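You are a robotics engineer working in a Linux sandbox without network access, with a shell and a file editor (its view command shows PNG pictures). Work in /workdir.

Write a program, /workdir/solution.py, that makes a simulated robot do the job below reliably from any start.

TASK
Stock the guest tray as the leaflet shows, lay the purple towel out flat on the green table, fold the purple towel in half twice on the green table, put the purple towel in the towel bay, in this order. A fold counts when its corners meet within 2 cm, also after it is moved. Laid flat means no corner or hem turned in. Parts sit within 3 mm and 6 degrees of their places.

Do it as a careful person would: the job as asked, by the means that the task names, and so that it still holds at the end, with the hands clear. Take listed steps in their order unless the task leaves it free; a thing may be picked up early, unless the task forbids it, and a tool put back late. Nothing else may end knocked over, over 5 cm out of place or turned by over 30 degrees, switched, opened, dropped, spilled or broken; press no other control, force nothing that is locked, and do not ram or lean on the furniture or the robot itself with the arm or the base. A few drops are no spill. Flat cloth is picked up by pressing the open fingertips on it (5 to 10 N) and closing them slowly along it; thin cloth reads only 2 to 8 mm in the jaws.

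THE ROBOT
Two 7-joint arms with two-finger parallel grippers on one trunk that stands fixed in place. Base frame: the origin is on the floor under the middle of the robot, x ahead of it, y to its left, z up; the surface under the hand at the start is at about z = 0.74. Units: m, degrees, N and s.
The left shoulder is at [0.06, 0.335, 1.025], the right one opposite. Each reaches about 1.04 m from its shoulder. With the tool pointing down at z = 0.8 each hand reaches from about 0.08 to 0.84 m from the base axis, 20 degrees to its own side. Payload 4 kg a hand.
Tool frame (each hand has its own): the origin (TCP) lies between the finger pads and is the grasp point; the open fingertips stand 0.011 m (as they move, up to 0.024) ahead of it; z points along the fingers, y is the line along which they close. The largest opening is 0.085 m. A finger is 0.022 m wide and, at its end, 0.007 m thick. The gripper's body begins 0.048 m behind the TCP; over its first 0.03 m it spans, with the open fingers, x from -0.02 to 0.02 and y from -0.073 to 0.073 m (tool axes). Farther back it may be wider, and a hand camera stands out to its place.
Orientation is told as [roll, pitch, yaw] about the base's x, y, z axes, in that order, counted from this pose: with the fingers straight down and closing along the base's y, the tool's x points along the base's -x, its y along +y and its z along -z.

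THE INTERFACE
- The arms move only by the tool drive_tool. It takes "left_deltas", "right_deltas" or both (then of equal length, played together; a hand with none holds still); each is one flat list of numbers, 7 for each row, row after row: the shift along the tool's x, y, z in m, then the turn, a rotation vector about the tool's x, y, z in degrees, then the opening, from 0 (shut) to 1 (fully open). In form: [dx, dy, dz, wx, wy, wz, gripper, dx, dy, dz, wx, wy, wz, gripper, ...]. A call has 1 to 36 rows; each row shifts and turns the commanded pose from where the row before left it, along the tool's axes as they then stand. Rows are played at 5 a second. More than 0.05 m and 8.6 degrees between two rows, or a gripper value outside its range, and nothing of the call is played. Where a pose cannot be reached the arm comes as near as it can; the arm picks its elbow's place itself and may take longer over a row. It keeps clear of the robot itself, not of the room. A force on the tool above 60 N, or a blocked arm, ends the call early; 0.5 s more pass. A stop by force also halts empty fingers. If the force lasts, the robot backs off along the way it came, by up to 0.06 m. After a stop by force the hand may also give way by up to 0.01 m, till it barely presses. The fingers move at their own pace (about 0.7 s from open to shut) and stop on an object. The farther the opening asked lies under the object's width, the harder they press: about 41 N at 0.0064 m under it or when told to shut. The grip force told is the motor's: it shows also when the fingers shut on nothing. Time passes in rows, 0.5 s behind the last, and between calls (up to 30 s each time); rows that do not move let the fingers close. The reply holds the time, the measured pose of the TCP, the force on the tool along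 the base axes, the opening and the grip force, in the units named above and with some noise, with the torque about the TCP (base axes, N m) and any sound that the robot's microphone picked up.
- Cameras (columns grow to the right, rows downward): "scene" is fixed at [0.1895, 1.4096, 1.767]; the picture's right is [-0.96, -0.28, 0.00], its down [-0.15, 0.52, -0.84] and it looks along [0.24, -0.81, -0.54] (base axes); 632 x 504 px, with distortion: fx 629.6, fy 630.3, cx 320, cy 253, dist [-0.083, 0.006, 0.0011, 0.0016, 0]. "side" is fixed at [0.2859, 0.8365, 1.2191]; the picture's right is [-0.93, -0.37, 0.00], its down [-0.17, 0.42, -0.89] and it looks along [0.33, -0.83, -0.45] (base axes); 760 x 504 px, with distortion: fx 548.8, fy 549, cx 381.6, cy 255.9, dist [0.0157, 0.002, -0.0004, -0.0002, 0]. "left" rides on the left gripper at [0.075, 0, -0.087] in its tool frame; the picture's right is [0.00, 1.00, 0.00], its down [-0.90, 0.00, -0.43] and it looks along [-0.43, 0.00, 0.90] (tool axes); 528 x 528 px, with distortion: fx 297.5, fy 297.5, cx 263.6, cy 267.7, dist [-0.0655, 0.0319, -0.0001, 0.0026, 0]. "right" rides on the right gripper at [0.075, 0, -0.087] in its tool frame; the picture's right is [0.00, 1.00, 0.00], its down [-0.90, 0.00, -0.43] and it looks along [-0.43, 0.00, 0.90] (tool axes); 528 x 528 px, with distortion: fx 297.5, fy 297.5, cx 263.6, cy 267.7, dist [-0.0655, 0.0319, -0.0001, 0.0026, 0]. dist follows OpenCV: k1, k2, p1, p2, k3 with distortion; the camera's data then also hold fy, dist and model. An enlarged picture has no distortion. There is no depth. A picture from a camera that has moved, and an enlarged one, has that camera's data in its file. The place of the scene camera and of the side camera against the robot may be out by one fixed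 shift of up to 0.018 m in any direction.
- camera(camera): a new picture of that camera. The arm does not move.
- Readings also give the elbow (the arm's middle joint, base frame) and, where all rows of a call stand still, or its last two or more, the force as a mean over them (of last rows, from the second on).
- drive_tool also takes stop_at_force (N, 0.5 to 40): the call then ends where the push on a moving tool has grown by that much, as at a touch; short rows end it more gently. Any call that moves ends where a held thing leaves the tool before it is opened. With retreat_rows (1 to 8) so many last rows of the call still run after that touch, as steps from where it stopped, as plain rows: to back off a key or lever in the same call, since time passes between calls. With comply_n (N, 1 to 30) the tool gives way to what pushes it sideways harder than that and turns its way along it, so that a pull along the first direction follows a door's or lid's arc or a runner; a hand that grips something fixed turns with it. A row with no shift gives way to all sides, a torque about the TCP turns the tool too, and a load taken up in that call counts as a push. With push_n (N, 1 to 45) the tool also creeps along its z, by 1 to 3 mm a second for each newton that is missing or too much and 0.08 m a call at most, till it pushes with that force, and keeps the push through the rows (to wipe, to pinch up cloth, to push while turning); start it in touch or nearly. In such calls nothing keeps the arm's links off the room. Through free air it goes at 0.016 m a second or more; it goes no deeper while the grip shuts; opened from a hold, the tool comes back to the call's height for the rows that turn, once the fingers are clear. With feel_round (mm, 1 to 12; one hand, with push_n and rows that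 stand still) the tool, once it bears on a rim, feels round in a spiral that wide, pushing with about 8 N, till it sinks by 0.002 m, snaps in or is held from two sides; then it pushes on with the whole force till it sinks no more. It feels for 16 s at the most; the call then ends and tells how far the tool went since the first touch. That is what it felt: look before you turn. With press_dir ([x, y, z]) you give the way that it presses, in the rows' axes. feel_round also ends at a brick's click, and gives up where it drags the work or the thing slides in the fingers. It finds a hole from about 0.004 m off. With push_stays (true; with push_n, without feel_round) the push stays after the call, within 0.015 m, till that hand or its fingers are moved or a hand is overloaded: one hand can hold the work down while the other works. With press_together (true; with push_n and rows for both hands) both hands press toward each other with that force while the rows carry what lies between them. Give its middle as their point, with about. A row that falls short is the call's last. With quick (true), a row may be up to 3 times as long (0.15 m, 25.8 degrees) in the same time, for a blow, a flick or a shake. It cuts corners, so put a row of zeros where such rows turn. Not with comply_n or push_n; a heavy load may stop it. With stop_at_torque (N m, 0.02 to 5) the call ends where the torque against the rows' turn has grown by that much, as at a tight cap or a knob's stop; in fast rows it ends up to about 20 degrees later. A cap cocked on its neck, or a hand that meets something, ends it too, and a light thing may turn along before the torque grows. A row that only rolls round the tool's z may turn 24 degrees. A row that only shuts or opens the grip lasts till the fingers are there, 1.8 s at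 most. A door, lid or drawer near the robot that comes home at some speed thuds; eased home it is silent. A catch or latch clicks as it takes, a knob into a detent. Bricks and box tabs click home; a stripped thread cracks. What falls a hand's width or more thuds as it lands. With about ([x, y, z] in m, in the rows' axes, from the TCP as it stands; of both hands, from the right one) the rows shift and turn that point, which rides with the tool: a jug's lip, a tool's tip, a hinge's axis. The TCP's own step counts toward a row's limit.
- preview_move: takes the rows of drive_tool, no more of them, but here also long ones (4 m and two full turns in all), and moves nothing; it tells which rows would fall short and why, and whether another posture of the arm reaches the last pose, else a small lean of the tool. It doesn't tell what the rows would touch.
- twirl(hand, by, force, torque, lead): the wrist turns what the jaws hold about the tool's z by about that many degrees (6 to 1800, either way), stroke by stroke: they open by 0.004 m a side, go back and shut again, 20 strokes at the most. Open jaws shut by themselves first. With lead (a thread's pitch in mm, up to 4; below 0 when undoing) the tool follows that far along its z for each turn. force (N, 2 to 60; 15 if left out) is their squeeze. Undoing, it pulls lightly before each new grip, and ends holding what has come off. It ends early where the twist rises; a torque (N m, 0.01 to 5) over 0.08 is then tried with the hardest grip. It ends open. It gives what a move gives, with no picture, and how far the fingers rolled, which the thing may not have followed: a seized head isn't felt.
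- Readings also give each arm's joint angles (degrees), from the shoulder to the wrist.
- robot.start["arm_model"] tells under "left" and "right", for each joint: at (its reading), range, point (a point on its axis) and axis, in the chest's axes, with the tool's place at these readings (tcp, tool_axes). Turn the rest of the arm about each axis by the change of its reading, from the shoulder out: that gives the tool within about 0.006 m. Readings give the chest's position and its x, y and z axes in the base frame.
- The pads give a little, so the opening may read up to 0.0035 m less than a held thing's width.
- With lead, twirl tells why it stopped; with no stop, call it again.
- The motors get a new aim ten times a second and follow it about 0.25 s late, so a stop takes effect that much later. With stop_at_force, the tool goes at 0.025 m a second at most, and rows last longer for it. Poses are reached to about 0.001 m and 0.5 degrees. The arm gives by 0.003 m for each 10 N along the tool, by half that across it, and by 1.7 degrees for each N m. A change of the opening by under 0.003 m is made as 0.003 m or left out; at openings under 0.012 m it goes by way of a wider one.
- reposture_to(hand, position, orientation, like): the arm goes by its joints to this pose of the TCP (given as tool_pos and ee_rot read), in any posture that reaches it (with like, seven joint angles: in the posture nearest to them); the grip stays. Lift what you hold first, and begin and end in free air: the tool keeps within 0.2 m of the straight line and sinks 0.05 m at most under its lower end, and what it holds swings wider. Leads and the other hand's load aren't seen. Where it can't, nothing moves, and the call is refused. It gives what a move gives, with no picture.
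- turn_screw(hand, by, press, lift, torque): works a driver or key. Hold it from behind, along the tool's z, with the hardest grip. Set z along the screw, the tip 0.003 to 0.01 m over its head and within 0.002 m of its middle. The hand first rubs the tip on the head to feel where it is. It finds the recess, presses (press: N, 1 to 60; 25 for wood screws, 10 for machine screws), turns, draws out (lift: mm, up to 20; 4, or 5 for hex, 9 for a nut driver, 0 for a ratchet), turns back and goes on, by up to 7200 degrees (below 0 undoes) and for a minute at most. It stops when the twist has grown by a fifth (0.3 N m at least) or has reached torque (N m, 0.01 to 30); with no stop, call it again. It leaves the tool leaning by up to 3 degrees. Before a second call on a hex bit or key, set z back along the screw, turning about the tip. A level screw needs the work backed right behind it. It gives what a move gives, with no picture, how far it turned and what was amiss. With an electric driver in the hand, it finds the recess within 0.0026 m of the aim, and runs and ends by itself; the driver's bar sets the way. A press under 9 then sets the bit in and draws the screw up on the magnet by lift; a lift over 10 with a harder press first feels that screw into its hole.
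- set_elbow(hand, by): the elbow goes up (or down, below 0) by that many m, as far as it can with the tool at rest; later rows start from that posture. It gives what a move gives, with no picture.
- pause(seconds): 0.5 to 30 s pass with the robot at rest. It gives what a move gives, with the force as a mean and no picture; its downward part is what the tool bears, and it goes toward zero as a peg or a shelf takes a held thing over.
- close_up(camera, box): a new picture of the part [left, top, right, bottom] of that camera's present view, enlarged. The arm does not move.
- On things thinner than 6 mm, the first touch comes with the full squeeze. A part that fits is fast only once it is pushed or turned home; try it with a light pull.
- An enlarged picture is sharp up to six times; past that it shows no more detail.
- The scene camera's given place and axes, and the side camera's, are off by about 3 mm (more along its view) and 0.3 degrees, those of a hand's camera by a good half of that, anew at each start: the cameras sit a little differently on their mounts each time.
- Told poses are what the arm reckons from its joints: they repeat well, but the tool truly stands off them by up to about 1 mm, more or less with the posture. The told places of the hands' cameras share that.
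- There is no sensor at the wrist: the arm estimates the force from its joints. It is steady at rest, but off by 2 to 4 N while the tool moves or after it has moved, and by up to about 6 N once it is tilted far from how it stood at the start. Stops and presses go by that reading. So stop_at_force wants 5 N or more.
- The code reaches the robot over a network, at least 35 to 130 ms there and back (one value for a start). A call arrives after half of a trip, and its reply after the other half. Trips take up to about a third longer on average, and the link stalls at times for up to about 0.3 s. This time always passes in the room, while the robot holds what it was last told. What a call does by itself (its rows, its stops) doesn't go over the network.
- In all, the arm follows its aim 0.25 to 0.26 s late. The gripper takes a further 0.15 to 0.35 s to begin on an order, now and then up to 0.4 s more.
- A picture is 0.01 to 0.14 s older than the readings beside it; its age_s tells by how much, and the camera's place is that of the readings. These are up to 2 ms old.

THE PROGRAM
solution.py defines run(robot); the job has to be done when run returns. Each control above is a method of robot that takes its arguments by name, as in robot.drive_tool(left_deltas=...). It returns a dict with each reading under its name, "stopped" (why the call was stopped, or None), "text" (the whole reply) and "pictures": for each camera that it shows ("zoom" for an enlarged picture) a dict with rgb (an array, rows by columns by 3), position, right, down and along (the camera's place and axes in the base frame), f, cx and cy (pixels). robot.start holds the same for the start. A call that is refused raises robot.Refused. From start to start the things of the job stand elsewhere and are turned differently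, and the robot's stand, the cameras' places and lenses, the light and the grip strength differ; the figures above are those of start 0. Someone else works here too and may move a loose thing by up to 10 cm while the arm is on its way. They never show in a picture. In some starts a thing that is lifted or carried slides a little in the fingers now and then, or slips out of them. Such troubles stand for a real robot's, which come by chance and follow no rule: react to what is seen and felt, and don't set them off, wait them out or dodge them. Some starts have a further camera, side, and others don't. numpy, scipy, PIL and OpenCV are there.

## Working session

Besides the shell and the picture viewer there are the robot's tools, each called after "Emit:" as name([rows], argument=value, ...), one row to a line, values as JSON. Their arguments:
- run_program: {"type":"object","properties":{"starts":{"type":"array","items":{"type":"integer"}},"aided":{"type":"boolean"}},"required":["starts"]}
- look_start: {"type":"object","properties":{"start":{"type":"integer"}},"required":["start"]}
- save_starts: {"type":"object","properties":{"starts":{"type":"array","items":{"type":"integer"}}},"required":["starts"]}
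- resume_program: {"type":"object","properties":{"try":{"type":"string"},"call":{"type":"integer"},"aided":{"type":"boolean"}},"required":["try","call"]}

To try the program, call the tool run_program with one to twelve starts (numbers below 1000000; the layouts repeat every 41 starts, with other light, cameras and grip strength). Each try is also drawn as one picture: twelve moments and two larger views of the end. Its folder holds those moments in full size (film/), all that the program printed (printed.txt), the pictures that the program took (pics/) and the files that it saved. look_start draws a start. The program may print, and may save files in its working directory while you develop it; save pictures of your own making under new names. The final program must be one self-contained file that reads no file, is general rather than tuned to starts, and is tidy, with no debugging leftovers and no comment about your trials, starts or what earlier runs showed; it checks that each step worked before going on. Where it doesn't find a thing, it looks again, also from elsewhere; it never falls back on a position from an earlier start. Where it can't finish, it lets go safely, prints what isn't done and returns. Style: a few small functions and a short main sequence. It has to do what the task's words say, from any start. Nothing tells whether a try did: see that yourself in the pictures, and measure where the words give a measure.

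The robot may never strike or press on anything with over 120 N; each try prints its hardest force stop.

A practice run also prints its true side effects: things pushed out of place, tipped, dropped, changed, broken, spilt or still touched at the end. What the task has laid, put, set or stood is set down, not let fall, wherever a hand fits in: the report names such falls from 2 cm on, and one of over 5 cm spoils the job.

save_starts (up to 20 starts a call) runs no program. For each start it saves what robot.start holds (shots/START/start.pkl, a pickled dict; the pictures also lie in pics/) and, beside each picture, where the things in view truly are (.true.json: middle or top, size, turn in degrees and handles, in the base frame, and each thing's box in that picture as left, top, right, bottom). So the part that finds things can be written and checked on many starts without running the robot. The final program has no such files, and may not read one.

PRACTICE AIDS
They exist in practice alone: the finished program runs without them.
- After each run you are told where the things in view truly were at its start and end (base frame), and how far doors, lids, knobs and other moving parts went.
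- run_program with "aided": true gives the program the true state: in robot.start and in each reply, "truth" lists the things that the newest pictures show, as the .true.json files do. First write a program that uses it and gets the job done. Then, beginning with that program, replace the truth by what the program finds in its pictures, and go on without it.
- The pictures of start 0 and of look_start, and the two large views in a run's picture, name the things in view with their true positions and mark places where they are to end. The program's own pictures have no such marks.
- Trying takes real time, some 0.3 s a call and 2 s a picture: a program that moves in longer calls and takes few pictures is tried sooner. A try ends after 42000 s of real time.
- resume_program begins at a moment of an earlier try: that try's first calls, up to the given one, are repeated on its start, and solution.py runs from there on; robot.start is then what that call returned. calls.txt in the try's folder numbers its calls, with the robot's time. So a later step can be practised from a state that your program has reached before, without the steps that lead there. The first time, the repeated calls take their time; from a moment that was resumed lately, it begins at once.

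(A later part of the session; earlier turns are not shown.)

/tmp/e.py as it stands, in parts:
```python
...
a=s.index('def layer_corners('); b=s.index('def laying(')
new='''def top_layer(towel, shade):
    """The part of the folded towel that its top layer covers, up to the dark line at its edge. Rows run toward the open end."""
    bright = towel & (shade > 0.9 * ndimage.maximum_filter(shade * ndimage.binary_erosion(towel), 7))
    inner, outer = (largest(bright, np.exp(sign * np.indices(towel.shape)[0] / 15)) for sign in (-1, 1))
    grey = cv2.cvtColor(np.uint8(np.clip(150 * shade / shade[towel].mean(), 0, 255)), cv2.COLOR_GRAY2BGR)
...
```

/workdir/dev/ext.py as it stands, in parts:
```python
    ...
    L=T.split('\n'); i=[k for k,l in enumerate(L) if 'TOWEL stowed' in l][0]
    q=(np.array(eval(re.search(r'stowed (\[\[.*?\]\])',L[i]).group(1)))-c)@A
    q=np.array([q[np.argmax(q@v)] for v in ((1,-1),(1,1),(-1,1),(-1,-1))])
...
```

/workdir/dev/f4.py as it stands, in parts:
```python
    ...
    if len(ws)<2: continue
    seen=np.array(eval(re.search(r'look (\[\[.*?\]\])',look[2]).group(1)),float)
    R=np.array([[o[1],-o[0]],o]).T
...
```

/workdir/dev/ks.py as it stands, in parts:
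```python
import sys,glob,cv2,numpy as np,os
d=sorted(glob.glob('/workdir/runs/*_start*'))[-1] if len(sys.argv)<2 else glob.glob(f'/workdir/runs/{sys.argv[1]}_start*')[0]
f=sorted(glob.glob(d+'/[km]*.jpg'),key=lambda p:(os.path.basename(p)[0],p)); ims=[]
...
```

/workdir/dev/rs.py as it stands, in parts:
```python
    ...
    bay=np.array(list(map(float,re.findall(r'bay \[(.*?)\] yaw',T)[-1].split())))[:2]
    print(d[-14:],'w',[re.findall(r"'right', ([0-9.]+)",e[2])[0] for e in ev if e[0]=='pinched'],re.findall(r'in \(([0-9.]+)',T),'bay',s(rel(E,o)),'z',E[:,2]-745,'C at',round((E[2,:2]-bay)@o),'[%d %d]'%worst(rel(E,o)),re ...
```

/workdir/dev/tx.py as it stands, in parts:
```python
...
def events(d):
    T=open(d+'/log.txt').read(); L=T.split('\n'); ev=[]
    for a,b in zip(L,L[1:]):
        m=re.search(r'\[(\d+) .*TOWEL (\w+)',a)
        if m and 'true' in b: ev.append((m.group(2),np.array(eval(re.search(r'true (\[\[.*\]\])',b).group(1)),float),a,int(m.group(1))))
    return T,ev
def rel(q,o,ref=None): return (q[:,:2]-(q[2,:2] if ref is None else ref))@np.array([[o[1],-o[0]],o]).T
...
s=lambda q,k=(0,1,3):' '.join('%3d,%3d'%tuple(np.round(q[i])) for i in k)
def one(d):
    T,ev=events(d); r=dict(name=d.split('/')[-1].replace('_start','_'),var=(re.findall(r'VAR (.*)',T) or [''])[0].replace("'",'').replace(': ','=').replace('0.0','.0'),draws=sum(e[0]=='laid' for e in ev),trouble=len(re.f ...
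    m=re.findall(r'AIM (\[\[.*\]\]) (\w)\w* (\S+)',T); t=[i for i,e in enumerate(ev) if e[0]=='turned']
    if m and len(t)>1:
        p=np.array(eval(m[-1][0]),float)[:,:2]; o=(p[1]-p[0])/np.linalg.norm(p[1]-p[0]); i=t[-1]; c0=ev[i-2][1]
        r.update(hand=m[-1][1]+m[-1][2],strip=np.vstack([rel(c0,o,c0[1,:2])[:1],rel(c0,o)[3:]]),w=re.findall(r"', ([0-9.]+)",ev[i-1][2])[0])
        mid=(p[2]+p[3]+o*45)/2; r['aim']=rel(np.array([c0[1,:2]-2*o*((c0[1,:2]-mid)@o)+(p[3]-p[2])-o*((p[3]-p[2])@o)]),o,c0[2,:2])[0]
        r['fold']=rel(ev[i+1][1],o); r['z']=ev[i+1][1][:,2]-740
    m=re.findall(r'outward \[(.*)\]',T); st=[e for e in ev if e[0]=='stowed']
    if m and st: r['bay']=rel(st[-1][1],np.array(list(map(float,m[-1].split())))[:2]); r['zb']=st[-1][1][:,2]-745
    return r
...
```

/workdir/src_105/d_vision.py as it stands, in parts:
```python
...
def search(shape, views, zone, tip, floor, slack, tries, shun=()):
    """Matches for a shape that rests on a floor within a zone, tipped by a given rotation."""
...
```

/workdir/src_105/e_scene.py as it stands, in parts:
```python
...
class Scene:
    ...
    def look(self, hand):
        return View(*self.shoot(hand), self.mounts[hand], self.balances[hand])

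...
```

View /workdir/view/a.png

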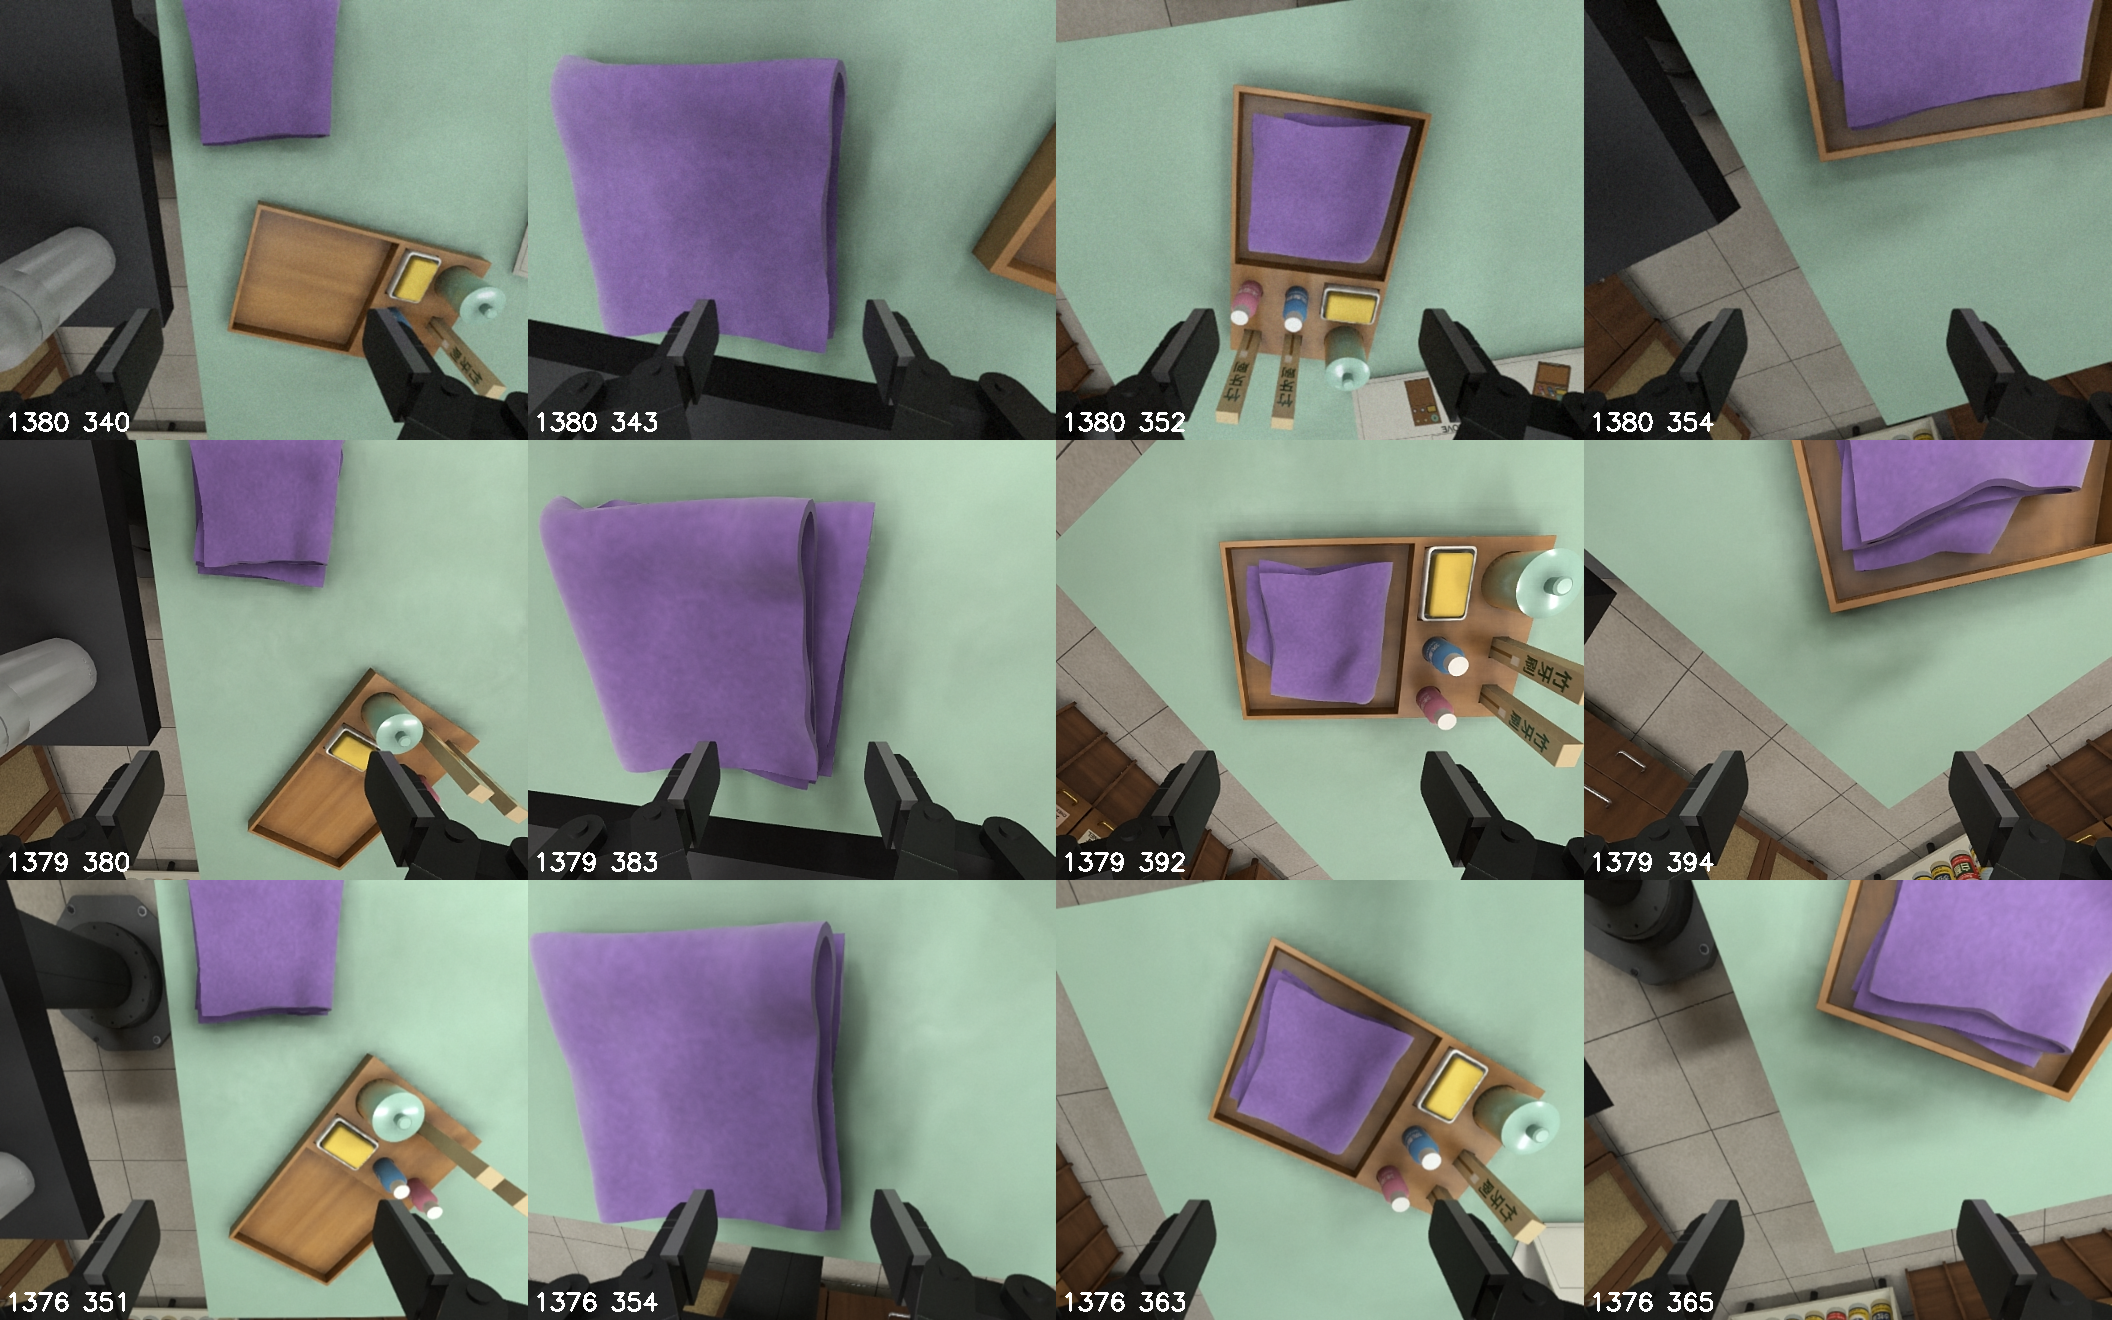

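```bash
cd /workdir/dev && cat > st4.py <<'E'
from tx import *
rows=[]
for d in sorted(glob.glob('/workdir/runs/*_start*')):
    n=int(d.split('/')[-1][:3])
    if n<56 or not glob.glob(d+'/log.txt'): continue
    try: T,ev=events(d)
    except Exception as e: continue
    m=re.findall(r'outward \[(.*)\]',T); st=[i for i,e in enumerate(ev) if e[0]=='stowed']; li=[i for i,e in enumerate(ev) if e[0]=='lifted']
    if not(m and st and li): continue
    i=li[-1]; j=[k for k in st if k>i]
    if not j: continue
    j=j[0]; o2=np.array(list(map(float,m[-1].split())))[:2]
    pin=ev[i-1]; look=ev[i-2]
    if pin[0]!='pinched' or look[0]!='look': continue
    c=np.array(eval(re.search(r'look (\[\[.*?\]\])',look[2]).group(1)),float); o=(c[2]+c[3]-c[0]-c[1]); o/=np.linalg.norm(o)
    w=float(re.findall(r"', ([0-9.]+)",pin[2])[0]); IN=[e for e in ev[i:j] if e[0]=='in']
    w2=float(re.search(r'in \(([0-9.]+)',IN[0][2]).group(1)) if IN else 0
    c2=np.array(eval(re.search(r'stowed (\[\[.*?\]\])',ev[j][2]).group(1)),float)
    r=(c2-c2.mean(0))@np.array([[o2[1],-o2[0]],o2]).T
    near=r[np.argsort(-r[:,0])[:2]]; Ln=np.ptp(near[:,1]); far=r[np.argsort(-r[:,0])[2:]]; Lf=np.ptp(far[:,1])
    b=rel(look[1],o); a=rel(ev[j][1],o2)
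    rows.append((a[:,1][[0,1]].mean(),d.split('/')[-1].replace('_start','_'),w,w2,b,a,np.linalg.norm(c[1]-c[2]),Ln,Lf,np.degrees(np.arctan2(*o2[::-1])),ev[j][1][:,2]-745,sum(e[0]=='pinched' for e in ev[max(k for k,e in enumerate(ev[:i]) if e[0]=='turned') if any(e[0]=='turned' for e in ev[:i]) else 0:i])))
for x in sorted(rows,key=lambda x:-x[0]):
    print(x[1].ljust(9),'w %4.1f>%4.1f'%(x[2]*1000,x[3]*1000),'n%d'%x[11],'|',s(x[4]),'L%3d'%x[6],'|',s(x[5]),'L %3d %3d'%(x[7],x[8]),'out%5d'%x[9],'z',np.int32(x[10]).tolist())
E
python3 st4.py | cut -c1-150
```

```text
064_15    w 10.1> 8.9 n1 |  -1, 10   0,  7  -3, -5 L159 | -36,204 -32,197 -38,194 L 203 155 out  -48 z [7, 13, 21, 3]
064_35    w 10.7> 9.5 n1 |   2, 21  -5, 17  -3,  3 L167 |   1, 36  -2, 32  -4, 26 L 167 160 out  -70 z [5, 13, 3, 3]
085_768   w 12.4>10.0 n3 |  -1, 23   2,  5   5,  2 L178 |  -2, 47   6, 19   3, 24 L 186 156 out  -52 z [3, 17, 3, 5]
086_806   w 11.9>10.5 n2 |  -1, 21   3,  1   7, -2 L174 |   9, 39  15, 10  14, 16 L 183 146 out -100 z [3, 20, 3, 4]
096_869   w 10.5> 9.9 n3 |   1, 34   7,  3   9,  0 L186 |  -7, 40   5, 10   5, 11 L 185 150 out  -60 z [3, 24, 3, 10]
087_812   w 14.4>13.5 n3 |   2, 15   7,  6   5, -1 L167 |   1, 28   6, 18   2, 12 L 154 147 out  -18 z [3, 15, 3, 6]
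098_880   w 10.1> 9.2 n3 |  -6, 37   0,  1   7, -1 L189 |   3, 40   3,  5  11,  3 L 189 138 out  -87 z [3, 21, 3, 11]
067_430   w 13.7>12.0 n2 |   1, 13   5,  7   4, -2 L155 |  -4, 24   0, 21  -1, 13 L 163 137 out -128 z [3, 15, 3, 6]
086_809   w 10.8> 9.9 n3 |  -5, 38   5, -2   8, -6 L193 |  -5, 43  -4,  0   2, -5 L 190 141 out -142 z [3, 19, 3, 11]
067_445   w 13.9>13.3 n2 |   6, 16   6, 10   4,  2 L164 |   1, 25   6, 16   0, 15 L 160 154 out  -70 z [3, 18, 3, 4]
077_597   w 12.0> 9.5 n1 |   3,  4 -11, 13 -10, 10 L150 |   2, 13 -18, 26 -14, 22 L 151 134 out -120 z [8, 15, 3, 3]
065_15    w 11.3>10.1 n3 |  -6, 17   4, 11  -1,  4 L157 |  -5, 20   5, 15  -3, 12 L 159 157 out  -48 z [4, 13, 3, 3]
077_609   w 13.7>12.2 n2 |   8, 17   1, 10   9,  2 L164 |   6, 22   3, 11   5, 11 L 159 142 out  -70 z [6, 20, 3, 6]
085_773   w 12.7>10.9 n1 |  -1, 20  -4,  7   2,  0 L171 |   0, 25  -2,  5   2,  9 L 166 146 out  -70 z [4, 23, 3, 7]
085_762   w 13.7>12.0 n2 |  -1, 20  -1,  7   1,  4 L169 |  -4, 26   1,  4  -1, 14 L 175 143 out  -93 z [3, 21, 3, 7]
083_580   w 12.8>11.5 n1 |   1, 12  -7,  5   4, -1 L164 |  -2, 16 -11,  8   1,  7 L 163 141 out  -86 z [10, 23, 3, 8]
085_765   w 12.4>11.2 n1 |  -9, 22  -8,  8   3, -3 L172 |  -8, 21 -12,  3   0,  1 L 168 142 out -100 z [4, 22, 3, 12]
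085_753   w 14.9>12.5 n3 |   2, 17   2,  0   4,  3 L172 |  -1, 24   1, -1   0,  8 L 166 157 out  -47 z [6, 21, 3, 8]
068_15    w 13.9>12.5 n2 |  -2, 13   6,  7   0, -1 L157 |  -6, 19   5,  3  -6, 10 L 161 163 out  -48 z [10, 16, 3, 6]
063_35    w 13.5>11.5 n1 |   1, 18  -7, 16  -1,  4 L164 |  -1, 12  -6, 10  -1, -3 L 165 157 out  -73 z [8, 17, 3, 8]
063_40    w 13.2>11.2 n1 |  -1, 19  -5, 20  -5,  1 L165 |  -1, 13   0,  9  -8, 10 L 166 158 out  -75 z [12, 19, 3, 7]
064_38    w 13.2>11.6 n1 |  -3,  6  -3, -1   3, -1 L161 |  -5, 14  -7,  7   1,  9 L 161 133 out  -81 z [12, 21, 3, 8]
076_563   w 13.7>11.2 n2 |   3,  8  -1, 14  -6,  8 L159 |  -7,  9 -11, 11 -15, 14 L 160 137 out -142 z [12, 18, 3, 8]
066_15    w 12.5>10.8 n1 |   0, 12   4,  8   1, -2 L151 |  -2, 13   5,  6  -2,  7 L 159 162 out  -48 z [11, 18, 3, 7]
085_746   w 13.3>12.1 n1 |   0, 12 -11,  3   2, -1 L159 |   0, 12 -11,  6   2,  7 L 159 140 out  -61 z [12, 22, 3, 8]
087_818   w 13.3>12.0 n1 |  -3, 14  -3, 10  -4, -3 L160 |  -5,  9  -5,  8  -8, -2 L 161 144 out  -87 z [11, 20, 3, 8]
078_609   w 11.9>10.1 n1 |   8, 17   1, 10   9,  2 L164 |   7, 14   4,  3   3,  9 L 156 151 out   19 z [12, 21, 3, 7]
083_573   w 12.4>11.2 n1 |  -2, 10  -9, 10  -4, -4 L158 |  -5,  9  -8,  8  -8,  7 L 154 147 out  -72 z [14, 21, 3, 8]
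098_883   w 12.3>11.2 n1 |   0, 10   1,  1   2, -5 L163 |  -4, 15   0,  1  -2,  2 L 162 152 out  -59 z [10, 23, 3, 9]
081_681   w 13.2>11.6 n1 |   1, 12  -7,  8   4, -6 L158 |  -1, 10 -10,  5   1, -3 L 158 139 out -112 z [11, 22, 3, 9]
081_685   w 13.3>12.5 n1 |   1,  9  -4, 13  -5,  3 L163 |   0,  8  -4,  7 -10, 12 L 163 151 out  -67 z [13, 20, 3, 7]
087_853   w 13.5>11.9 n1 |   5, 12   0,  7   7, -6 L159 |   2, 12   1,  1   6, -3 L 161 148 out  -18 z [9, 23, 3, 8]
084_720   w 12.8>11.3 n1 |   2, 10  -3,  4   1, -2 L163 |   4, 11  -5,  3   0,  7 L 157 130 out -120 z [12, 25, 3, 7]
098_884   w 12.8>11.2 n1 |   2, 11  -6,  1  -2,  0 L164 |   1, 12  -6,  1  -2,  8 L 166 137 out -120 z [12, 24, 3, 7]
083_617   w 13.2>12.0 n1 | -11, 11  -6,  3  -1,  1 L157 |  -8,  9  -8,  4  -4,  9 L 157 132 out  -94 z [14, 21, 3, 7]
056_358   w 12.4>10.9 n1 |   9, 11  -2, 11   5,  5 L162 |   8,  9   1,  4   2, 11 L 167 147 out  -55 z [11, 22, 3, 7]
086_803   w 12.0>10.4 n1 |   8, 22   0,  8   8,  8 L166 |  15, 16   8, -4  14,  9 L 167 141 out  -93 z [6, 24, 3, 3]
070_528   w 12.7>11.6 n1 |   6,  9  -2,  9   6,  1 L160 |   5,  7  -1,  5   4,  7 L 158 155 out  -49 z [13, 20, 3, 7]
092_854   w 12.5>11.2 n1 |   3, 10  -5,  3   3, -3 L166 |   5,  8  -6,  4   1,  8 L 153 148 out -108 z [13, 23, 3, 7]
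063_11    w 12.6>11.1 n1 |  -5, 13   2,  0   1, -4 L164 |  -2, 10   3,  2   0,  5 L 169 156 out -141 z [13, 22, 3, 8]
070_520   w 12.9>11.5 n1 |   2,  8   1,  2   3,  5 L156 |   3,  7   0,  5   2, 10 L 161 138 out  -86 z [14, 20, 3, 8]
077_606   w 12.9>11.3 n1 |   5,  9  -1,  1   3, -4 L162 |   2,  9  -4,  3   0,  8 L 157 144 out  -67 z [13, 23, 3, 7]
077_604   w 12.8>11.2 n1 |   6,  3   1,  1   3, -1 L161 |   2,  7  -2,  4  -1,  8 L 160 141 out -142 z [13, 24, 3, 7]
081_665   w 13.7>12.4 n1 |  -1,  2  -2,  1   1, -7 L155 |  -7, 11   3,  0  -3,  6 L 156 152 out  -44 z [12, 20, 3, 9]
084_723   w 12.8>11.2 n1 |   2, 10  -3,  4   6, -6 L158 |   2,  7  -7,  4   2,  5 L 152 157 out -118 z [14, 24, 3, 8]
085_759   w 13.6>12.1 n1 |   1, 11   0, -2  -3, -3 L165 |   2, 17   3, -6  -4,  3 L 167 150 out  -37 z [6, 20, 3, 8]
096_877   w 12.2>11.5 n1 |   6, 17   3,  1   6, -1 L172 |   5, 17   2, -7   5,  2 L 168 143 out -100 z [24, 22, 3, 9]
092_858   w 11.5>10.8 n1 | -10, 17  -6, -5   0, -2 L172 |  -9, 17  -7, -7  -2,  0 L 169 134 out  -81 z [10, 23, 3, 12]
081_678   w 12.8>11.6 n1 |   2,  4  -4, -1   1, -5 L155 |   2,  9  -2,  1  -2,  7 L 159 145 out  -59 z [13, 24, 3, 8]
084_731   w 13.0>11.5 n1 |  -1,  7  -6,  2   2, -7 L159 |  -5,  5 -12,  5  -1, -4 L 153 128 out -108 z [12, 23, 3, 10]
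077_580   w 13.1>11.5 n1 |   5, 12  -3,  9   5, -1 L161 |   0,  8  -5,  1   1,  8 L 157 141 out  -85 z [13, 20, 3, 8]
081_690   w 12.9>12.2 n1 |   0,  2 -11,  2   1, -5 L156 |  -4,  4 -12,  5  -7,  8 L 158 128 out -108 z [13, 20, 3, 7]
084_710   w 13.2>11.5 n1 |  -3,  4  -2,  1   2, -2 L153 |  -5,  7   6,  2  -3,  9 L 157 136 out   -9 z [13, 19, 3, 7]
076_533   w 12.7>11.2 n1 |   5,  4   3,  5  -2,  1 L159 |   1,  6   2,  3  -4,  9 L 155 150 out  -67 z [12, 20, 3, 7]
092_857   w 12.4>10.8 n3 |   9, 19   6,  0  11,  4 L172 |  27, 16  23, -7  24,  6 L 169 148 out  -95 z [5, 23, 3, 3]
077_598   w 13.5>12.3 n1 |   2, 12   1,  8  -1, -2 L162 |   5,  7   8,  1  -2,  5 L 155 145 out  -93 z [12, 18, 3, 8]
080_616   w 13.6>12.4 n1 |   4,  7   5, -1   2, -6 L159 |   2,  8   4,  1   0,  2 L 155 147 out  -74 z [13, 21, 3, 8]
070_502   w 12.5>11.3 n1 |   6, 12   1,  7   4,  2 L160 |   4, 10   3, -2   3,  9 L 157 148 out  -58 z [13, 22, 3, 7]
076_551   w 12.4>11.2 n1 |   4,  6  -3,  3   4, -3 L157 |  -1,  6  -7,  2  -1,  8 L 155 150 out -105 z [13, 24, 3, 7]
085_740   w 13.5>12.0 n1 |   2, 13  -3, -2   0, -1 L169 |   3, 13  -2, -5  -1,  6 L 165 133 out  -94 z [11, 21, 3, 7]
064_26    w 12.7>11.2 n1 |   1, 11  -1,  7  -2, -3 L165 |   2,  7  -2,  1  -6,  4 L 158 142 out -118 z [13, 22, 3, 8]
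084_725   w 13.3>11.9 n1 |   2,  6  -2,  5   3,  0 L159 |   2,  5  -1,  3   0,  5 L 154 151 out  -85 z [14, 21, 3, 8]
056_335   w 13.2>11.5 n1 |   3,  6   0,  2  -3,  0 L158 |   2,  7   0,  1  -6,  6 L 163 158 out  -83 z [11, 21, 3, 7]
077_592   w 13.0>11.9 n1 |   9,  7  -4,  5   1, -2 L160 |  10,  6  -1,  2  -2, 10 L 157 136 out -105 z [11, 21, 3, 8]
096_870   w 12.7>11.6 n1 |   1, 17  -2,  3   5, -2 L173 |  -1, 15   0, -7   4,  0 L 171 149 out  -44 z [25, 28, 3, 10]
084_704   w 13.6>12.9 n1 |   2, 12  -5,  9   3, -1 L160 |   3,  6  -1,  2   2,  6 L 154 139 out  -79 z [14, 20, 3, 8]
077_584   w 12.7>11.5 n1 |   3,  9  -3,  5   3, -4 L163 |  -1,  6  -8,  1   0,  7 L 155 139 out  -58 z [14, 24, 3, 8]
086_800   w 12.8>11.2 n1 |  -5, 19   2,  3  -4,  6 L166 |  -2, 16   7, -9  -2,  5 L 167 145 out  -37 z [9, 21, 3, 8]
070_516   w 12.7>12.0 n1 |   4,  6   0,  5  -4,  0 L161 |   1,  6   2,  1  -6,  8 L 160 144 out  -93 z [11, 21, 3, 7]
087_840   w 13.3>11.6 n1 |  -1, 15   0,  0   3, -2 L173 |  -3, 15  -2, -8   0,  0 L 169 128 out -128 z [10, 23, 3, 9]
063_6     w 12.5>11.0 n1 |   8,  6   2, -2   6, -2 L160 |   7,  6   0,  1   4,  7 L 163 148 out  -89 z [13, 24, 3, 7]
070_527   w 13.2>11.6 n1 |   1,  3  -2,  4   0, -3 L158 |   1,  6   3,  1   0,  5 L 158 154 out  -70 z [14, 23, 3, 8]
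080_634   w 13.1>11.5 n1 |   7, -1   2, -3   4, -4 L153 |   3,  7   2,  0   1,  7 L 158 143 out  -87 z [13, 22, 3, 8]
092_855   w 15.1>12.4 n3 |   3, 17   2,  6   4,  0 L165 |   7, 13  10, -7   0,  9 L 158 158 out   19 z [12, 17, 3, 7]
077_614   w 12.9>11.2 n1 |   5, -5   0,  0  -4, -1 L153 |   2,  4  -1,  2  -8,  8 L 151 146 out  -72 z [13, 21, 3, 8]
085_778   w 12.9>11.9 n1 |  -5, 15  -5, -3   2, -1 L168 |  -4, 14  -5, -8   2, -3 L 165 142 out  -72 z [4, 22, 3, 10]
067_399   w 13.5>11.9 n1 |  -1, 11  -5, -1   0, -5 L168 |  -3, 10  -3, -4  -4,  4 L 159 152 out  -52 z [13, 24, 3, 8]
096_868   w 13.2>11.9 n1 |   1, 13   5,  1   7, -4 L168 |  -1, 12   4, -7   5, -4 L 168 148 out  -80 z [9, 21, 3, 9]
087_821   w 12.7>11.6 n1 |  -1,  4  -6,  1  -4,  0 L159 |  -2,  4 -10,  2  -8,  6 L 153 136 out  -74 z [13, 20, 3, 8]
076_539   w 12.7>11.6 n1 |   2,  6  -2, -2   3, -4 L161 |  -1,  6  -5, -1   2,  4 L 158 147 out  -85 z [14, 24, 3, 8]
076_536   w 13.2>12.0 n1 |   8,  9  -3,  9   4,  0 L157 |   8,  4   0,  1   2,  4 L 158 148 out -106 z [14, 20, 3, 8]
098_888   w 13.7>12.2 n1 |   1, 13  -3, -4   5, -5 L167 |  -3, 13  -6, -7   1, -1 L 167 156 out -100 z [11, 26, 3, 9]
098_878   w 13.6>12.4 n1 |  -2,  4  -7, -1  -3, -7 L158 |  -3,  5  -6,  0  -6,  4 L 155 141 out  -82 z [13, 20, 3, 8]
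083_616   w 12.9>11.5 n1 |   1,  7  -4,  0   1, -6 L159 |  -1,  8  -5, -3  -3,  2 L 154 147 out  -74 z [13, 27, 3, 8]
067_438   w 12.3>11.5 n1 |   7, 11  10,  5   6,  1 L162 |   6,  6  12, -1   4,  8 L 153 139 out  -85 z [13, 20, 3, 8]
096_875   w 13.2>12.0 n1 |  -2, 18  -4, -2   5, -2 L173 |  -1, 15  -4,-10   5, -2 L 170 134 out  -94 z [9, 23, 3, 10]
070_499   w 12.8>11.6 n1 |   5, 12  -3, 11   4,  0 L160 |   7,  5   3, -1   2,  7 L 158 152 out  -80 z [13, 20, 3, 8]
086_797   w 12.3>10.3 n1 |  -8, 13 -11,  1  -2, -2 L164 |  -4, 12 -10, -8  -2,  9 L 166 138 out -105 z [11, 25, 3, 7]
087_827   w 13.1>11.5 n1 |   7,  3   2,  4   7, -4 L156 |   6,  4   5,  0   6,  3 L 152 141 out  -79 z [14, 21, 3, 8]
070_507   w 13.3>11.7 n1 |  11,  4   2, -2   7, -4 L161 |   5,  7   0, -3   7,  3 L 158 151 out  -48 z [13, 20, 3, 8]
084_708   w 12.7>11.2 n1 |   2,  9   0,  0   5, -5 L161 |   2,  9   0, -5   3,  1 L 162 134 out -137 z [13, 21, 3, 9]
067_441   w 12.9>11.5 n1 |   7, 10   2,  7   2,  3 L160 |   9,  3   4,  0   0,  8 L 155 142 out  -79 z [12, 21, 3, 8]
076_565   w 12.9>11.2 n1 |   5,  6   0,  3   2, -1 L157 |   2,  6   2, -2  -1,  6 L 158 138 out  -67 z [14, 24, 3, 8]
092_860   w 12.9>11.5 n1 |   1, 14  -3,  2   4, -3 L162 |   1, 10  -2, -7   2, -2 L 166 134 out  -72 z [11, 22, 3, 9]
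076_573   w 12.8>12.0 n1 |  -1, -2  -4,  7 -13,  0 L159 |   0, -2  -1,  6 -15,  9 L 159 153 out  -72 z [9, 19, 3, 9]
070_495   w 12.7>11.6 n1 |   2, 10  -4,  2   3, -4 L163 |   0, 10  -3, -7  -1,  1 L 164 141 out -105 z [12, 21, 3, 9]
085_749   w 12.5>11.7 n1 | -10, 12  -1, -6   1, -1 L168 | -11, 11  -7, -8  -1,  6 L 164 161 out -138 z [13, 24, 3, 10]
096_866   w 12.5>11.2 n1 |   4, 16  -2,  6   8,  1 L163 |   5,  8  -2, -5   3,  5 L 158 147 out  -72 z [13, 22, 3, 8]
076_543   w 12.9>12.0 n1 |  -1, -1  -9,  9  -3,  1 L161 |   0, -5  -6,  8  -7, 10 L 160 143 out  -58 z [14, 18, 3, 9]
092_856   w 13.2>11.5 n1 |  -1,  9  -3,  4   4, -3 L160 |  -2,  5  -4, -2   1,  1 L 155 140 out  -48 z [14, 20, 3, 9]
084_717   w 12.4>11.3 n1 |   1,  2  -3, -6   3, -3 L158 |   2,  5  -3, -2   0,  9 L 161 133 out -128 z [13, 20, 3, 8]
086_781   w 12.7>11.3 n1 |   4, 16   0,  5   2,  2 L168 |   5,  9   1, -7   2,  8 L 163 143 out  -94 z [13, 21, 3, 8]
098_887   w 12.9>11.5 n1 |   4, 12  -2, -3   7, -4 L167 |   6, 12  -2,-10   6,  0 L 168 150 out -118 z [11, 24, 3, 9]
067_413   w 12.9>11.5 n1 |   4, 10   0, -3   4, -3 L166 |   3, 11   0, -9   2,  6 L 164 151 out -105 z [13, 21, 3, 8]
081_671   w 13.6>12.3 n1 |   3,  2   2,  3   4,-10 L155 |  -2,  4   4, -3   2, -5 L 155 162 out  -48 z [12, 19, 3, 9]
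056_364   w 12.8>11.5 n1 |   2, 13  -4, 12   2,  1 L156 |   1,  3  -1, -2   1,  6 L 159 148 out  -51 z [14, 20, 3, 8]
087_850   w 14.0>12.3 n1 |   2,  4  -5,  2   2, -8 L158 |   0,  4  -2, -2   1,  0 L 152 132 out -142 z [14, 23, 3, 9]
098_881   w 12.5>11.2 n1 |   3, 17   2,  1   8, -5 L174 |  -1, 13  -1,-12   6, -1 L 170 157 out -128 z [23, 21, 3, 10]
077_574   w 11.9>10.8 n1 |   7,  5  -1,  0   2,  3 L156 |   8,  3   3, -2   2, 11 L 155 134 out  -67 z [14, 20, 3, 9]
098_886   w 12.3>11.1 n1 |  -1, 17   1,  1   4,  2 L170 |  -3, 12  -1,-11   2,  2 L 167 140 out -112 z [12, 22, 3, 9]
098_879   w 13.3>11.5 n1 |   2,  3   1, -5   3, -6 L154 |  -2,  4  -3, -3   2,  1 L 151 132 out -105 z [14, 21, 3, 9]
092_862   w 13.7>12.3 n1 |  -6, 10   4, -8   1, -4 L161 |  -7, 12   5,-12  -2,  3 L 165 138 out  -74 z [13, 20, 3, 10]
081_668   w 13.3>12.1 n1 |   2,  1  -4,  8   1, -5 L158 |   3, -4   2,  4   1,  1 L 157 149 out  -42 z [13, 20, 3, 9]
056_352   w 13.1>11.5 n1 |   2, 13   0,  7   5, -5 L162 |   1,  2  -5, -2   5, -9 L 157 156 out  -96 z [12, 22, 3, 8]
077_577   w 13.7>12.4 n1 |   4,  9  -5,  7  -1, -4 L159 |   5,  2   1, -2  -4,  5 L 156 141 out -106 z [11, 19, 3, 7]
056_362   w 12.4>11.2 n1 |   3,  6  -4,  1  -2, -3 L157 |   3,  1  -5, -1  -5,  4 L 158 159 out -111 z [12, 23, 3, 8]
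083_584   w 13.2>12.0 n1 |   4, -1  -2,  0   3,-10 L156 |  -1,  3  -1, -3   1,  0 L 156 141 out  -58 z [13, 21, 3, 9]
087_835   w 12.7>11.6 n1 |   1,  5  -5,  7  -1, -3 L157 |  -4,  4  -3, -4  -7,  5 L 168 145 out  -48 z [31, 33, 3, 25]
085_743   w 11.7>10.1 n1 |  -3, 18   2, -4   3, -3 L173 |  14, 10  13,-10  18, -9 L 166 143 out  -72 z [3, 23, 3, 8]
080_638   w 12.3>11.2 n1 |   5, -4  -2, -2   4, -5 L150 |   4,  0  -4,  0   2,  5 L 155 131 out -120 z [14, 20, 3, 9]
087_844   w 14.0>12.3 n1 |   0,  3  -6,  0   3, -9 L156 |   2,  2  -2, -3   4, -3 L 152 138 out  -93 z [13, 24, 3, 8]
092_863   w 13.1>12.0 n1 |   2, 12  -7,  3   0, -3 L163 |   4,  4  -5, -5  -4,  5 L 156 136 out  -94 z [13, 24, 3, 8]
079_553   w 13.2>11.2 n1 |   0,  9  12, -2  -4,  1 L148 |   2,  4  16, -5  -7,  7 L 145 149 out -128 z [12, 9, 3, 8]
070_512   w 12.4>11.2 n1 |   3,  5  -1, -1   0, -4 L157 |   4,  2  -3, -3  -4,  8 L 161 136 out -128 z [13, 23, 3, 8]
098_885   w 12.8>11.5 n1 |   8,  8   0, -1   4, -4 L160 |   9,  4  -2, -5   4,  4 L 157 156 out  -93 z [13, 25, 3, 8]
092_865   w 12.8>11.6 n1 |   1, 14  -1,  1   3, -1 L164 |   1, 10   2,-12   5, -2 L 165 148 out  -66 z [10, 21, 3, 9]
081_662   w 12.9>11.5 n1 |   1,  7   0, -5   4, -4 L161 |   0,  4  -1, -6   2,  6 L 157 151 out  -86 z [14, 22, 3, 8]
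100_1095  w 12.8>11.5 n1 |   0,  6   0,  1   2, -3 L157 |  -1,  1  -2, -3  -2,  4 L 154 148 out  -67 z [14, 20, 3, 8]
096_876   w 12.8>11.6 n1 |  -6, 14  -6,  1   2,-10 L168 |  -8,  9  -4,-12   1, -6 L 163 138 out  -48 z [10, 24, 3, 10]
096_867   w 12.5>11.7 n1 |   2, 15  -5, -2   7, -3 L165 |   4, 12  -2,-14   5,  0 L 168 151 out  -85 z [12, 25, 3, 9]
083_557   w 12.1>10.8 n1 |   3, 11   4,  2   4, -5 L164 |   5,  3   4, -6   4, -3 L 158 148 out  -93 z [13, 20, 3, 8]
096_872   w 12.9>11.2 n1 |  -4, 10  -4, -3  -1, -3 L164 |  -5,  8  -4,-11  -4,  5 L 162 134 out -137 z [13, 20, 3, 8]
080_617   w 13.2>12.0 n1 |   7,  4  -3, -2   6, -6 L155 |   3,  2  -3, -5   3, -1 L 156 146 out  -94 z [14, 25, 3, 9]
096_874   w 12.8>11.5 n1 |   3, 13   0,  1   4, -3 L164 |   3,  9   3,-12   3, -2 L 165 143 out  -99 z [12, 21, 3, 8]
080_642   w 12.7>11.5 n1 |   7,  7   0,  2   5, -5 L160 |   9,  0   5, -3   3,  4 L 156 148 out -100 z [12, 23, 3, 8]
087_831   w 14.0>12.3 n1 |  -5,  4  -3,  2  -1,-11 L160 |  -9,  0  -3, -4  -5, -5 L 152 135 out -137 z [13, 21, 3, 9]
092_861   w 14.1>12.0 n1 |  -3,  8   2, -4   1, -2 L162 |  -4,  5   0, -8  -2,  3 L 160 155 out  -67 z [14, 23, 3, 8]
084_658   w 14.4>12.5 n1 |   3, 12   1, -1   7, -4 L168 |   2,  9   3,-13   5, -2 L 164 148 out  -94 z [11, 20, 3, 9]
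084_735   w 13.0>11.5 n1 |   2, 11   0, -1   5, -3 L163 |   1,  9   3,-13   4, -1 L 163 148 out  -81 z [11, 22, 3, 10]
084_700   w 12.6>11.1 n1 |   1, -2  -5, -6   3, -7 L156 |   2,  1  -1, -4   1,  3 L 156 130 out -106 z [14, 22, 3, 9]
076_557   w 12.3>11.7 n1 |   4,  8   6, -2   6, -3 L162 |   7,  2   6, -7   3,  5 L 158 159 out  -93 z [13, 25, 3, 8]
092_864   w 12.4>11.2 n1 |   0, 16  -3, -2   6, -3 L171 |  -2, 11  -4,-16   2, -2 L 166 157 out -105 z [11, 21, 3, 9]
076_556   w 13.2>12.0 n1 |  -2,  5   6, -3  -5, -3 L147 |   1,  1   4, -6  -5,  1 L 156 133 out -120 z [14, 21, 3, 9]
096_873   w 13.2>11.6 n1 |   4, 13   5, -4   3, -4 L168 |   5,  8   3,-14   1, -1 L 166 141 out -132 z [11, 26, 3, 8]
076_553   w 12.3>11.2 n2 |   0,  9  12, -2  -4,  1 L149 |   1,  1  14, -6  -8,  8 L 147 141 out -128 z [14, 10, 3, 9]
070_525   w 13.2>12.0 n1 |   5,  5   2,  0   4, -5 L158 |   6, -1   4, -4  -1,  6 L 148 130 out -108 z [13, 23, 3, 9]
086_784   w 12.7>11.2 n1 |   3, 14   6, -4   6, -1 L168 |   9,  9   9,-14   8,  0 L 161 139 out  -72 z [12, 21, 3, 8]
081_674   w 12.5>11.2 n1 |   3, -1  -3, -5   3, -6 L155 |   2, -1  -2, -5   1,  5 L 152 149 out -105 z [14, 24, 3, 9]
063_15    w 12.7>11.5 n1 |  -1,  8   3,  3   0, -5 L157 |   2,  1   7, -7   0,  1 L 161 146 out  -51 z [14, 19, 3, 9]
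087_815   w 13.1>12.1 n1 |   0,  2  -3,  6   1, -8 L159 |  -5, -4  -5, -2  -5, -7 L 155 155 out  -48 z [14, 20, 3, 9]
063_10    w 13.7>12.3 n1 |   5, 14  -2, 11   0,  2 L158 |   9,  0   5, -6   0,  2 L 161 161 out  -61 z [16, 26, 3, 16]
064_40    w 12.9>11.6 n1 |   0,  6   0, 12  -4, -2 L163 |   6, -6   7,  0  -4,  0 L 160 154 out  -72 z [11, 19, 3, 9]
080_620   w 12.7>11.5 n1 |   8, -3   5, -2   5, -1 L152 |   7, -1   7, -5   3,  4 L 154 138 out  -72 z [13, 21, 3, 9]
081_661   w 12.9>11.5 n1 |   5,  2   1, -3   2, -1 L154 |   6, -1   5, -6   1,  7 L 159 147 out  -72 z [14, 20, 3, 9]
098_882   w 12.1>10.8 n1 |   3,  5  -6, -2   1, -2 L157 |   6,  1   2, -7   0,  9 L 153 144 out  -37 z [14, 20, 3, 8]
083_592   w 12.2>10.4 n2 | -18, 11   0, -6   1, -7 L153 |  -8, 10   5,-17   3,-10 L 165 129 out -105 z [8, 18, 3, 11]
098_889   w 12.7>11.6 n1 |   3, 10  -1,  1   6, -1 L157 |   2,  4   0,-11   3,  0 L 161 152 out  -86 z [14, 21, 3, 9]
092_859   w 12.7>12.0 n1 |   2, 11  -4,  2   5, -4 L163 |   3,  5  -1,-13   2, -4 L 164 150 out  -87 z [12, 21, 3, 8]
086_794   w 12.4>10.7 n1 |   5, 17  -4,  3   5,  4 L166 |  12,  6   6,-16  10,  1 L 161 151 out  -48 z [12, 25, 3, 7]
087_824   w 12.5>12.2 n1 |   0,  2  -4,  0   4, -4 L157 |   0, -4  -3, -5   2, -4 L 154 134 out  -65 z [14, 20, 3, 9]
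067_425   w 13.2>11.5 n1 |   4, 12  -2,  5   4, -2 L165 |   6, -4   1, -6  -3,  6 L 153 158 out  -48 z [14, 25, 3, 9]
063_3     w 12.7>12.0 n1 |   5,  8   4, -3   8, -6 L161 |   3,  3   5,-14   7, -6 L 164 132 out -109 z [11, 22, 3, 9]
086_787   w 13.1>11.6 n1 |   3, 11  -4,  1   5, -2 L163 |   3,  4   1,-15   3, -2 L 160 155 out  -60 z [13, 22, 3, 8]
080_623   w 14.0>10.9 n1 |   5, -3  -2, -1   1, -1 L154 |   6, -6   0, -7  -4,  8 L 161 129 out  -61 z [13, 20, 3, 9]
064_24    w 12.8>11.6 n1 |   6,  8   2, -4   5, -6 L163 |   3,  3   4,-16   2, -5 L 161 151 out  -93 z [12, 21, 3, 8]
081_657   w 14.0>12.7 n1 |   9, -2   2, -3   3,  3 L154 |   5, -4   4, -8   0, 10 L 165 129 out  -74 z [14, 21, 3, 9]
077_594   w 12.3>11.2 n1 |   7, -7  -1, -5   4, -1 L151 |   8, -5  -2, -9   3, 10 L 165 131 out -128 z [14, 23, 3, 8]
096_871   w 12.2>11.5 n1 |   2,  9  -3,  2   6, -6 L160 |   3, -2   1,-12   5, -5 L 155 143 out  -58 z [13, 21, 3, 8]
070_522   w 12.4>10.9 n1 |   7,-11   0, -3   2, -1 L153 |   6,-10  -2, -5   0,  9 L 161 130 out -142 z [13, 22, 3, 9]
064_10    w 12.7>11.6 n1 |   6,  8   5, -2   6, -6 L162 |   5, -1   6,-14   1, -4 L 158 155 out  -58 z [13, 22, 3, 8]
080_627   w 12.7>11.6 n1 |   9,  0   5, -8   7,-10 L155 |   6, -2   7,-14   4, -3 L 152 144 out  -42 z [14, 22, 3, 8]
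070_505   w 12.0>10.8 n1 |   7, -5  -2,  5   5, -3 L160 |   7,-13   3, -4   1,  5 L 150 139 out   -9 z [13, 22, 3, 9]
056_343   w 12.0>11.2 n1 |   4, 19   1,  6   8,  0 L173 |  11, -1  11,-19  11, -5 L 165 159 out  -51 z [12, 24, 3, 7]
080_619   w 11.5>10.9 n1 |   6, -6  -1, -6   6, -5 L154 |   6, -8   2,-12   4,  2 L 155 155 out  -66 z [14, 21, 3, 9]
080_629   w 12.3>11.2 n1 |   3, -1   3, -4  -5, -7 L154 |   6, -8   5,-13  -6, -5 L 153 134 out  -94 z [12, 20, 3, 8]
076_568   w 12.0>11.3 n1 |  10,-12  -8, -8   1, -4 L144 |  12, -9  -4,-11   0,  9 L 160 134 out  -70 z [13, 24, 3, 8]
080_636   w 11.9>11.2 n1 |   4, -5   0, -3   4, -4 L154 |   6, -9   6,-14   2,  5 L 157 136 out  -37 z [14, 21, 3, 9]
080_650   w 12.9>11.2 n1 |   6, -3   1, -9   0, -3 L157 |  10,-13   7,-19   0,  2 L 160 136 out  -70 z [12, 23, 3, 9]
056_339   w 12.8>11.6 n1 |   4,  5  -7,  1   0, -4 L159 |   8,-25  -1,-27   7,-35 L 169 160 out -141 z [12, 23, 3, 8]
```

```bash
cd /workdir && for d in runs/098_start88[0-5]; do grep 'TOWEL pinched' $d/log.txt | tail -1 | cut -c1-190; done; grep -n 'def tip_ahead' -A6 src/*.py; grep -n 'def step' -A22 src/b_motion.py; grep -n 'def play' -A42 src/b_motion.py | head -90; ls runs/06[3-9]*/t*pinched* runs/07*/t*pinched* 2>/dev/null | head -20
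```

```text
[94 212 790] TOWEL pinched [('right', 0.0101, 'G43.5', [-0.7, -2.5, 5.7], array([ 0.421 , -0.1821,  0.7727]), np.float64(0.0691), [-5.8, 39.3, -16.9, 121.2, -26.7, 21.1, 21.3])]
[67 153 522] TOWEL pinched [('right', 0.0125, 'G49.2', [-1.2, -2.3, 7.5], array([ 0.4045, -0.1936,  0.7763]), np.float64(0.0612), [0.8, 36.1, -5.3, 126.3, -49.2, 22.6, 40.6])]
[58 132 421] TOWEL pinched [('right', 0.0121, 'G45.7', [-1.5, -1.9, 7.0], array([ 0.4687, -0.0743,  0.7769]), np.float64(0.0611), [19.7, 41.3, -0.6, 109.1, -40.9, 28.1, 14.5])]
[67 154 532] TOWEL pinched [('right', 0.0123, 'G40.6', [-1.4, -1.7, 8.1], array([ 0.356 , -0.228 ,  0.7767]), np.float64(0.0603), [-16.0, 35.7, -19.7, 134.6, -39.3, 14.1, 37.4])]
[67 144 469] TOWEL pinched [('right', 0.0128, 'G40.5', [-1.1, -3.4, 6.3], array([ 0.4527, -0.048 ,  0.776 ]), np.float64(0.0614), [18.9, 41.5, -7.4, 110.0, -34.8, 23.8, 6.9])]
[67 162 554] TOWEL pinched [('right', 0.0128, 'G39.6', [2.4, -2.6, 7.0], array([ 0.4912, -0.1038,  0.7761]), np.float64(0.061), [13.4, 42.1, -3.3, 107.3, -36.5, 28.8, 14.2])]
src/b_motion.py:7:def tip_ahead(width):
src/b_motion.py-8-    """How far the fingertips stand ahead of the tool point at this opening."""
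src/b_motion.py-9-    return 0.024 - 0.013 * (width / JAWS) ** 2
src/b_motion.py-10-
src/b_motion.py-11-
src/b_motion.py-12-class Hand:
src/b_motion.py-13-    """One arm: the pose that it was last sent to, and the rows that wait to be played."""
75:    def step(self, goal, opening=None):
76-        """Queue one row."""
77-        change = inverse(self.aim) @ goal
78-        self.opening = self.opening if opening is None else float(np.clip(opening, 0, JAWS))
79-        self.rows.append([*change[:3, 3], *rotvec(change[:3, :3]), self.opening / JAWS])
80-        self.aim = goal
81-
82-    def go(self, goal, opening=None, stride=0.045, rows=1):
83-        """Queue a straight move."""
84-        poses, self.yaw = self.path(self.aim, self.yaw, goal, stride, rows)
85-        for each in poses:
86-            self.step(each, opening)
87-        return self
88-
89-    def shift(self, by, opening=None, stride=0.045):
90-        return self.go(moved(self.aim, by), opening, stride)
91-
92-    def grip(self, opening):
93-        self.step(self.aim, opening)
94-        self.play()
95-
96-    def usual_joints(self, tool):
97-        """Roughly the joint angles at this pose, with the elbow up."""
115:    def play(self, **options):
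116-        return self.arms.play(**options)
117-
118-    def arrive(self):
119-        """Run the queued rows, and raise the elbow again if it has sunk on the way."""
120-        self.play()
121-        sunk = self.shoulder[2] + self.wrist_and_elbow(self.aim)[1][2] - self.reading('elbow')[2]
122-        if sunk > 0.035:
123-            note('elbow', self.name, round(sunk, 3), self.reading('joint angles'))  #dev
124-            with suppress(Trouble):
125-                self.arms.call('set_elbow', hand=self.name, by=float(sunk))
126-            self.resume()
127-            note('   ->', self.reading('joint angles'))  #dev
128-
129-
130-class Arms:
131-    """Plays the queued rows of both hands together and keeps the newest readings."""
132-
133-    def __init__(self, robot):
134-        self.robot, self.latest = robot, robot.start
135-        self.left, self.right = self.hands = Hand(self, 'left', 1), Hand(self, 'right', -1)
136-
137-    def call(self, control, **arguments):
138-        try:
139-            reply = getattr(self.robot, control)(**arguments)
140-        except self.robot.Refused as refusal:
141-            for hand in self.hands:
142-                hand.resume()
143-            raise Trouble(f'{control} was refused: {refusal}') from refusal
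144-        self.latest = reply if 'left_tool_pos' in reply else self.latest
145-        return reply
146-
147:    def play(self, **options):
148-        """Run the queued rows. With options the tool may feel its way; tells why it stopped."""
149-        inject(self, options)  #dev
150-        movers = [hand for hand in self.hands if hand.rows]
151-        stopped = None
152-        while not stopped and any(hand.rows for hand in movers):
153-            count = min(36, max(len(hand.rows) for hand in movers))
154-            deltas = {}
155-            for hand in movers:
156-                rows = (hand.rows + [[0] * 6 + [hand.opening / JAWS]] * count)[:count]
157-                deltas[f'{hand.name}_deltas'] = [float(value) for row in rows for value in row]
158-                hand.rows = hand.rows[count:]
159-            stopped = self.call('drive_tool', **deltas, **options)['stopped']
160-        for hand in movers:
161-            error = inverse(hand.aim) @ hand.measured()
162-            if not options and (np.linalg.norm(error[:3, 3]) > 0.012 or np.linalg.norm(rotvec(error[:3, :3])) > 5):
163-                stopped = stopped or f'the {hand.name} hand fell short'
164-            hand.resume()
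165-        if stopped and 'force on the tool changed' not in stopped and 'feel_round' not in options: note('stopped:', stopped, [l for l in self.latest['text'].split('\n') if 'reach' in l])  #dev
166-        if stopped and not options:
167-            raise Trouble(stopped)
168-        return stopped
169-
runs/065_start15/t000_pinched0.jpg
runs/065_start15/t013_pinched.jpg
runs/065_start15/t024_pinched.jpg
runs/065_start15/t035_pinched.jpg
runs/066_start15/t000_pinched0.jpg
runs/066_start15/t013_pinched.jpg
```

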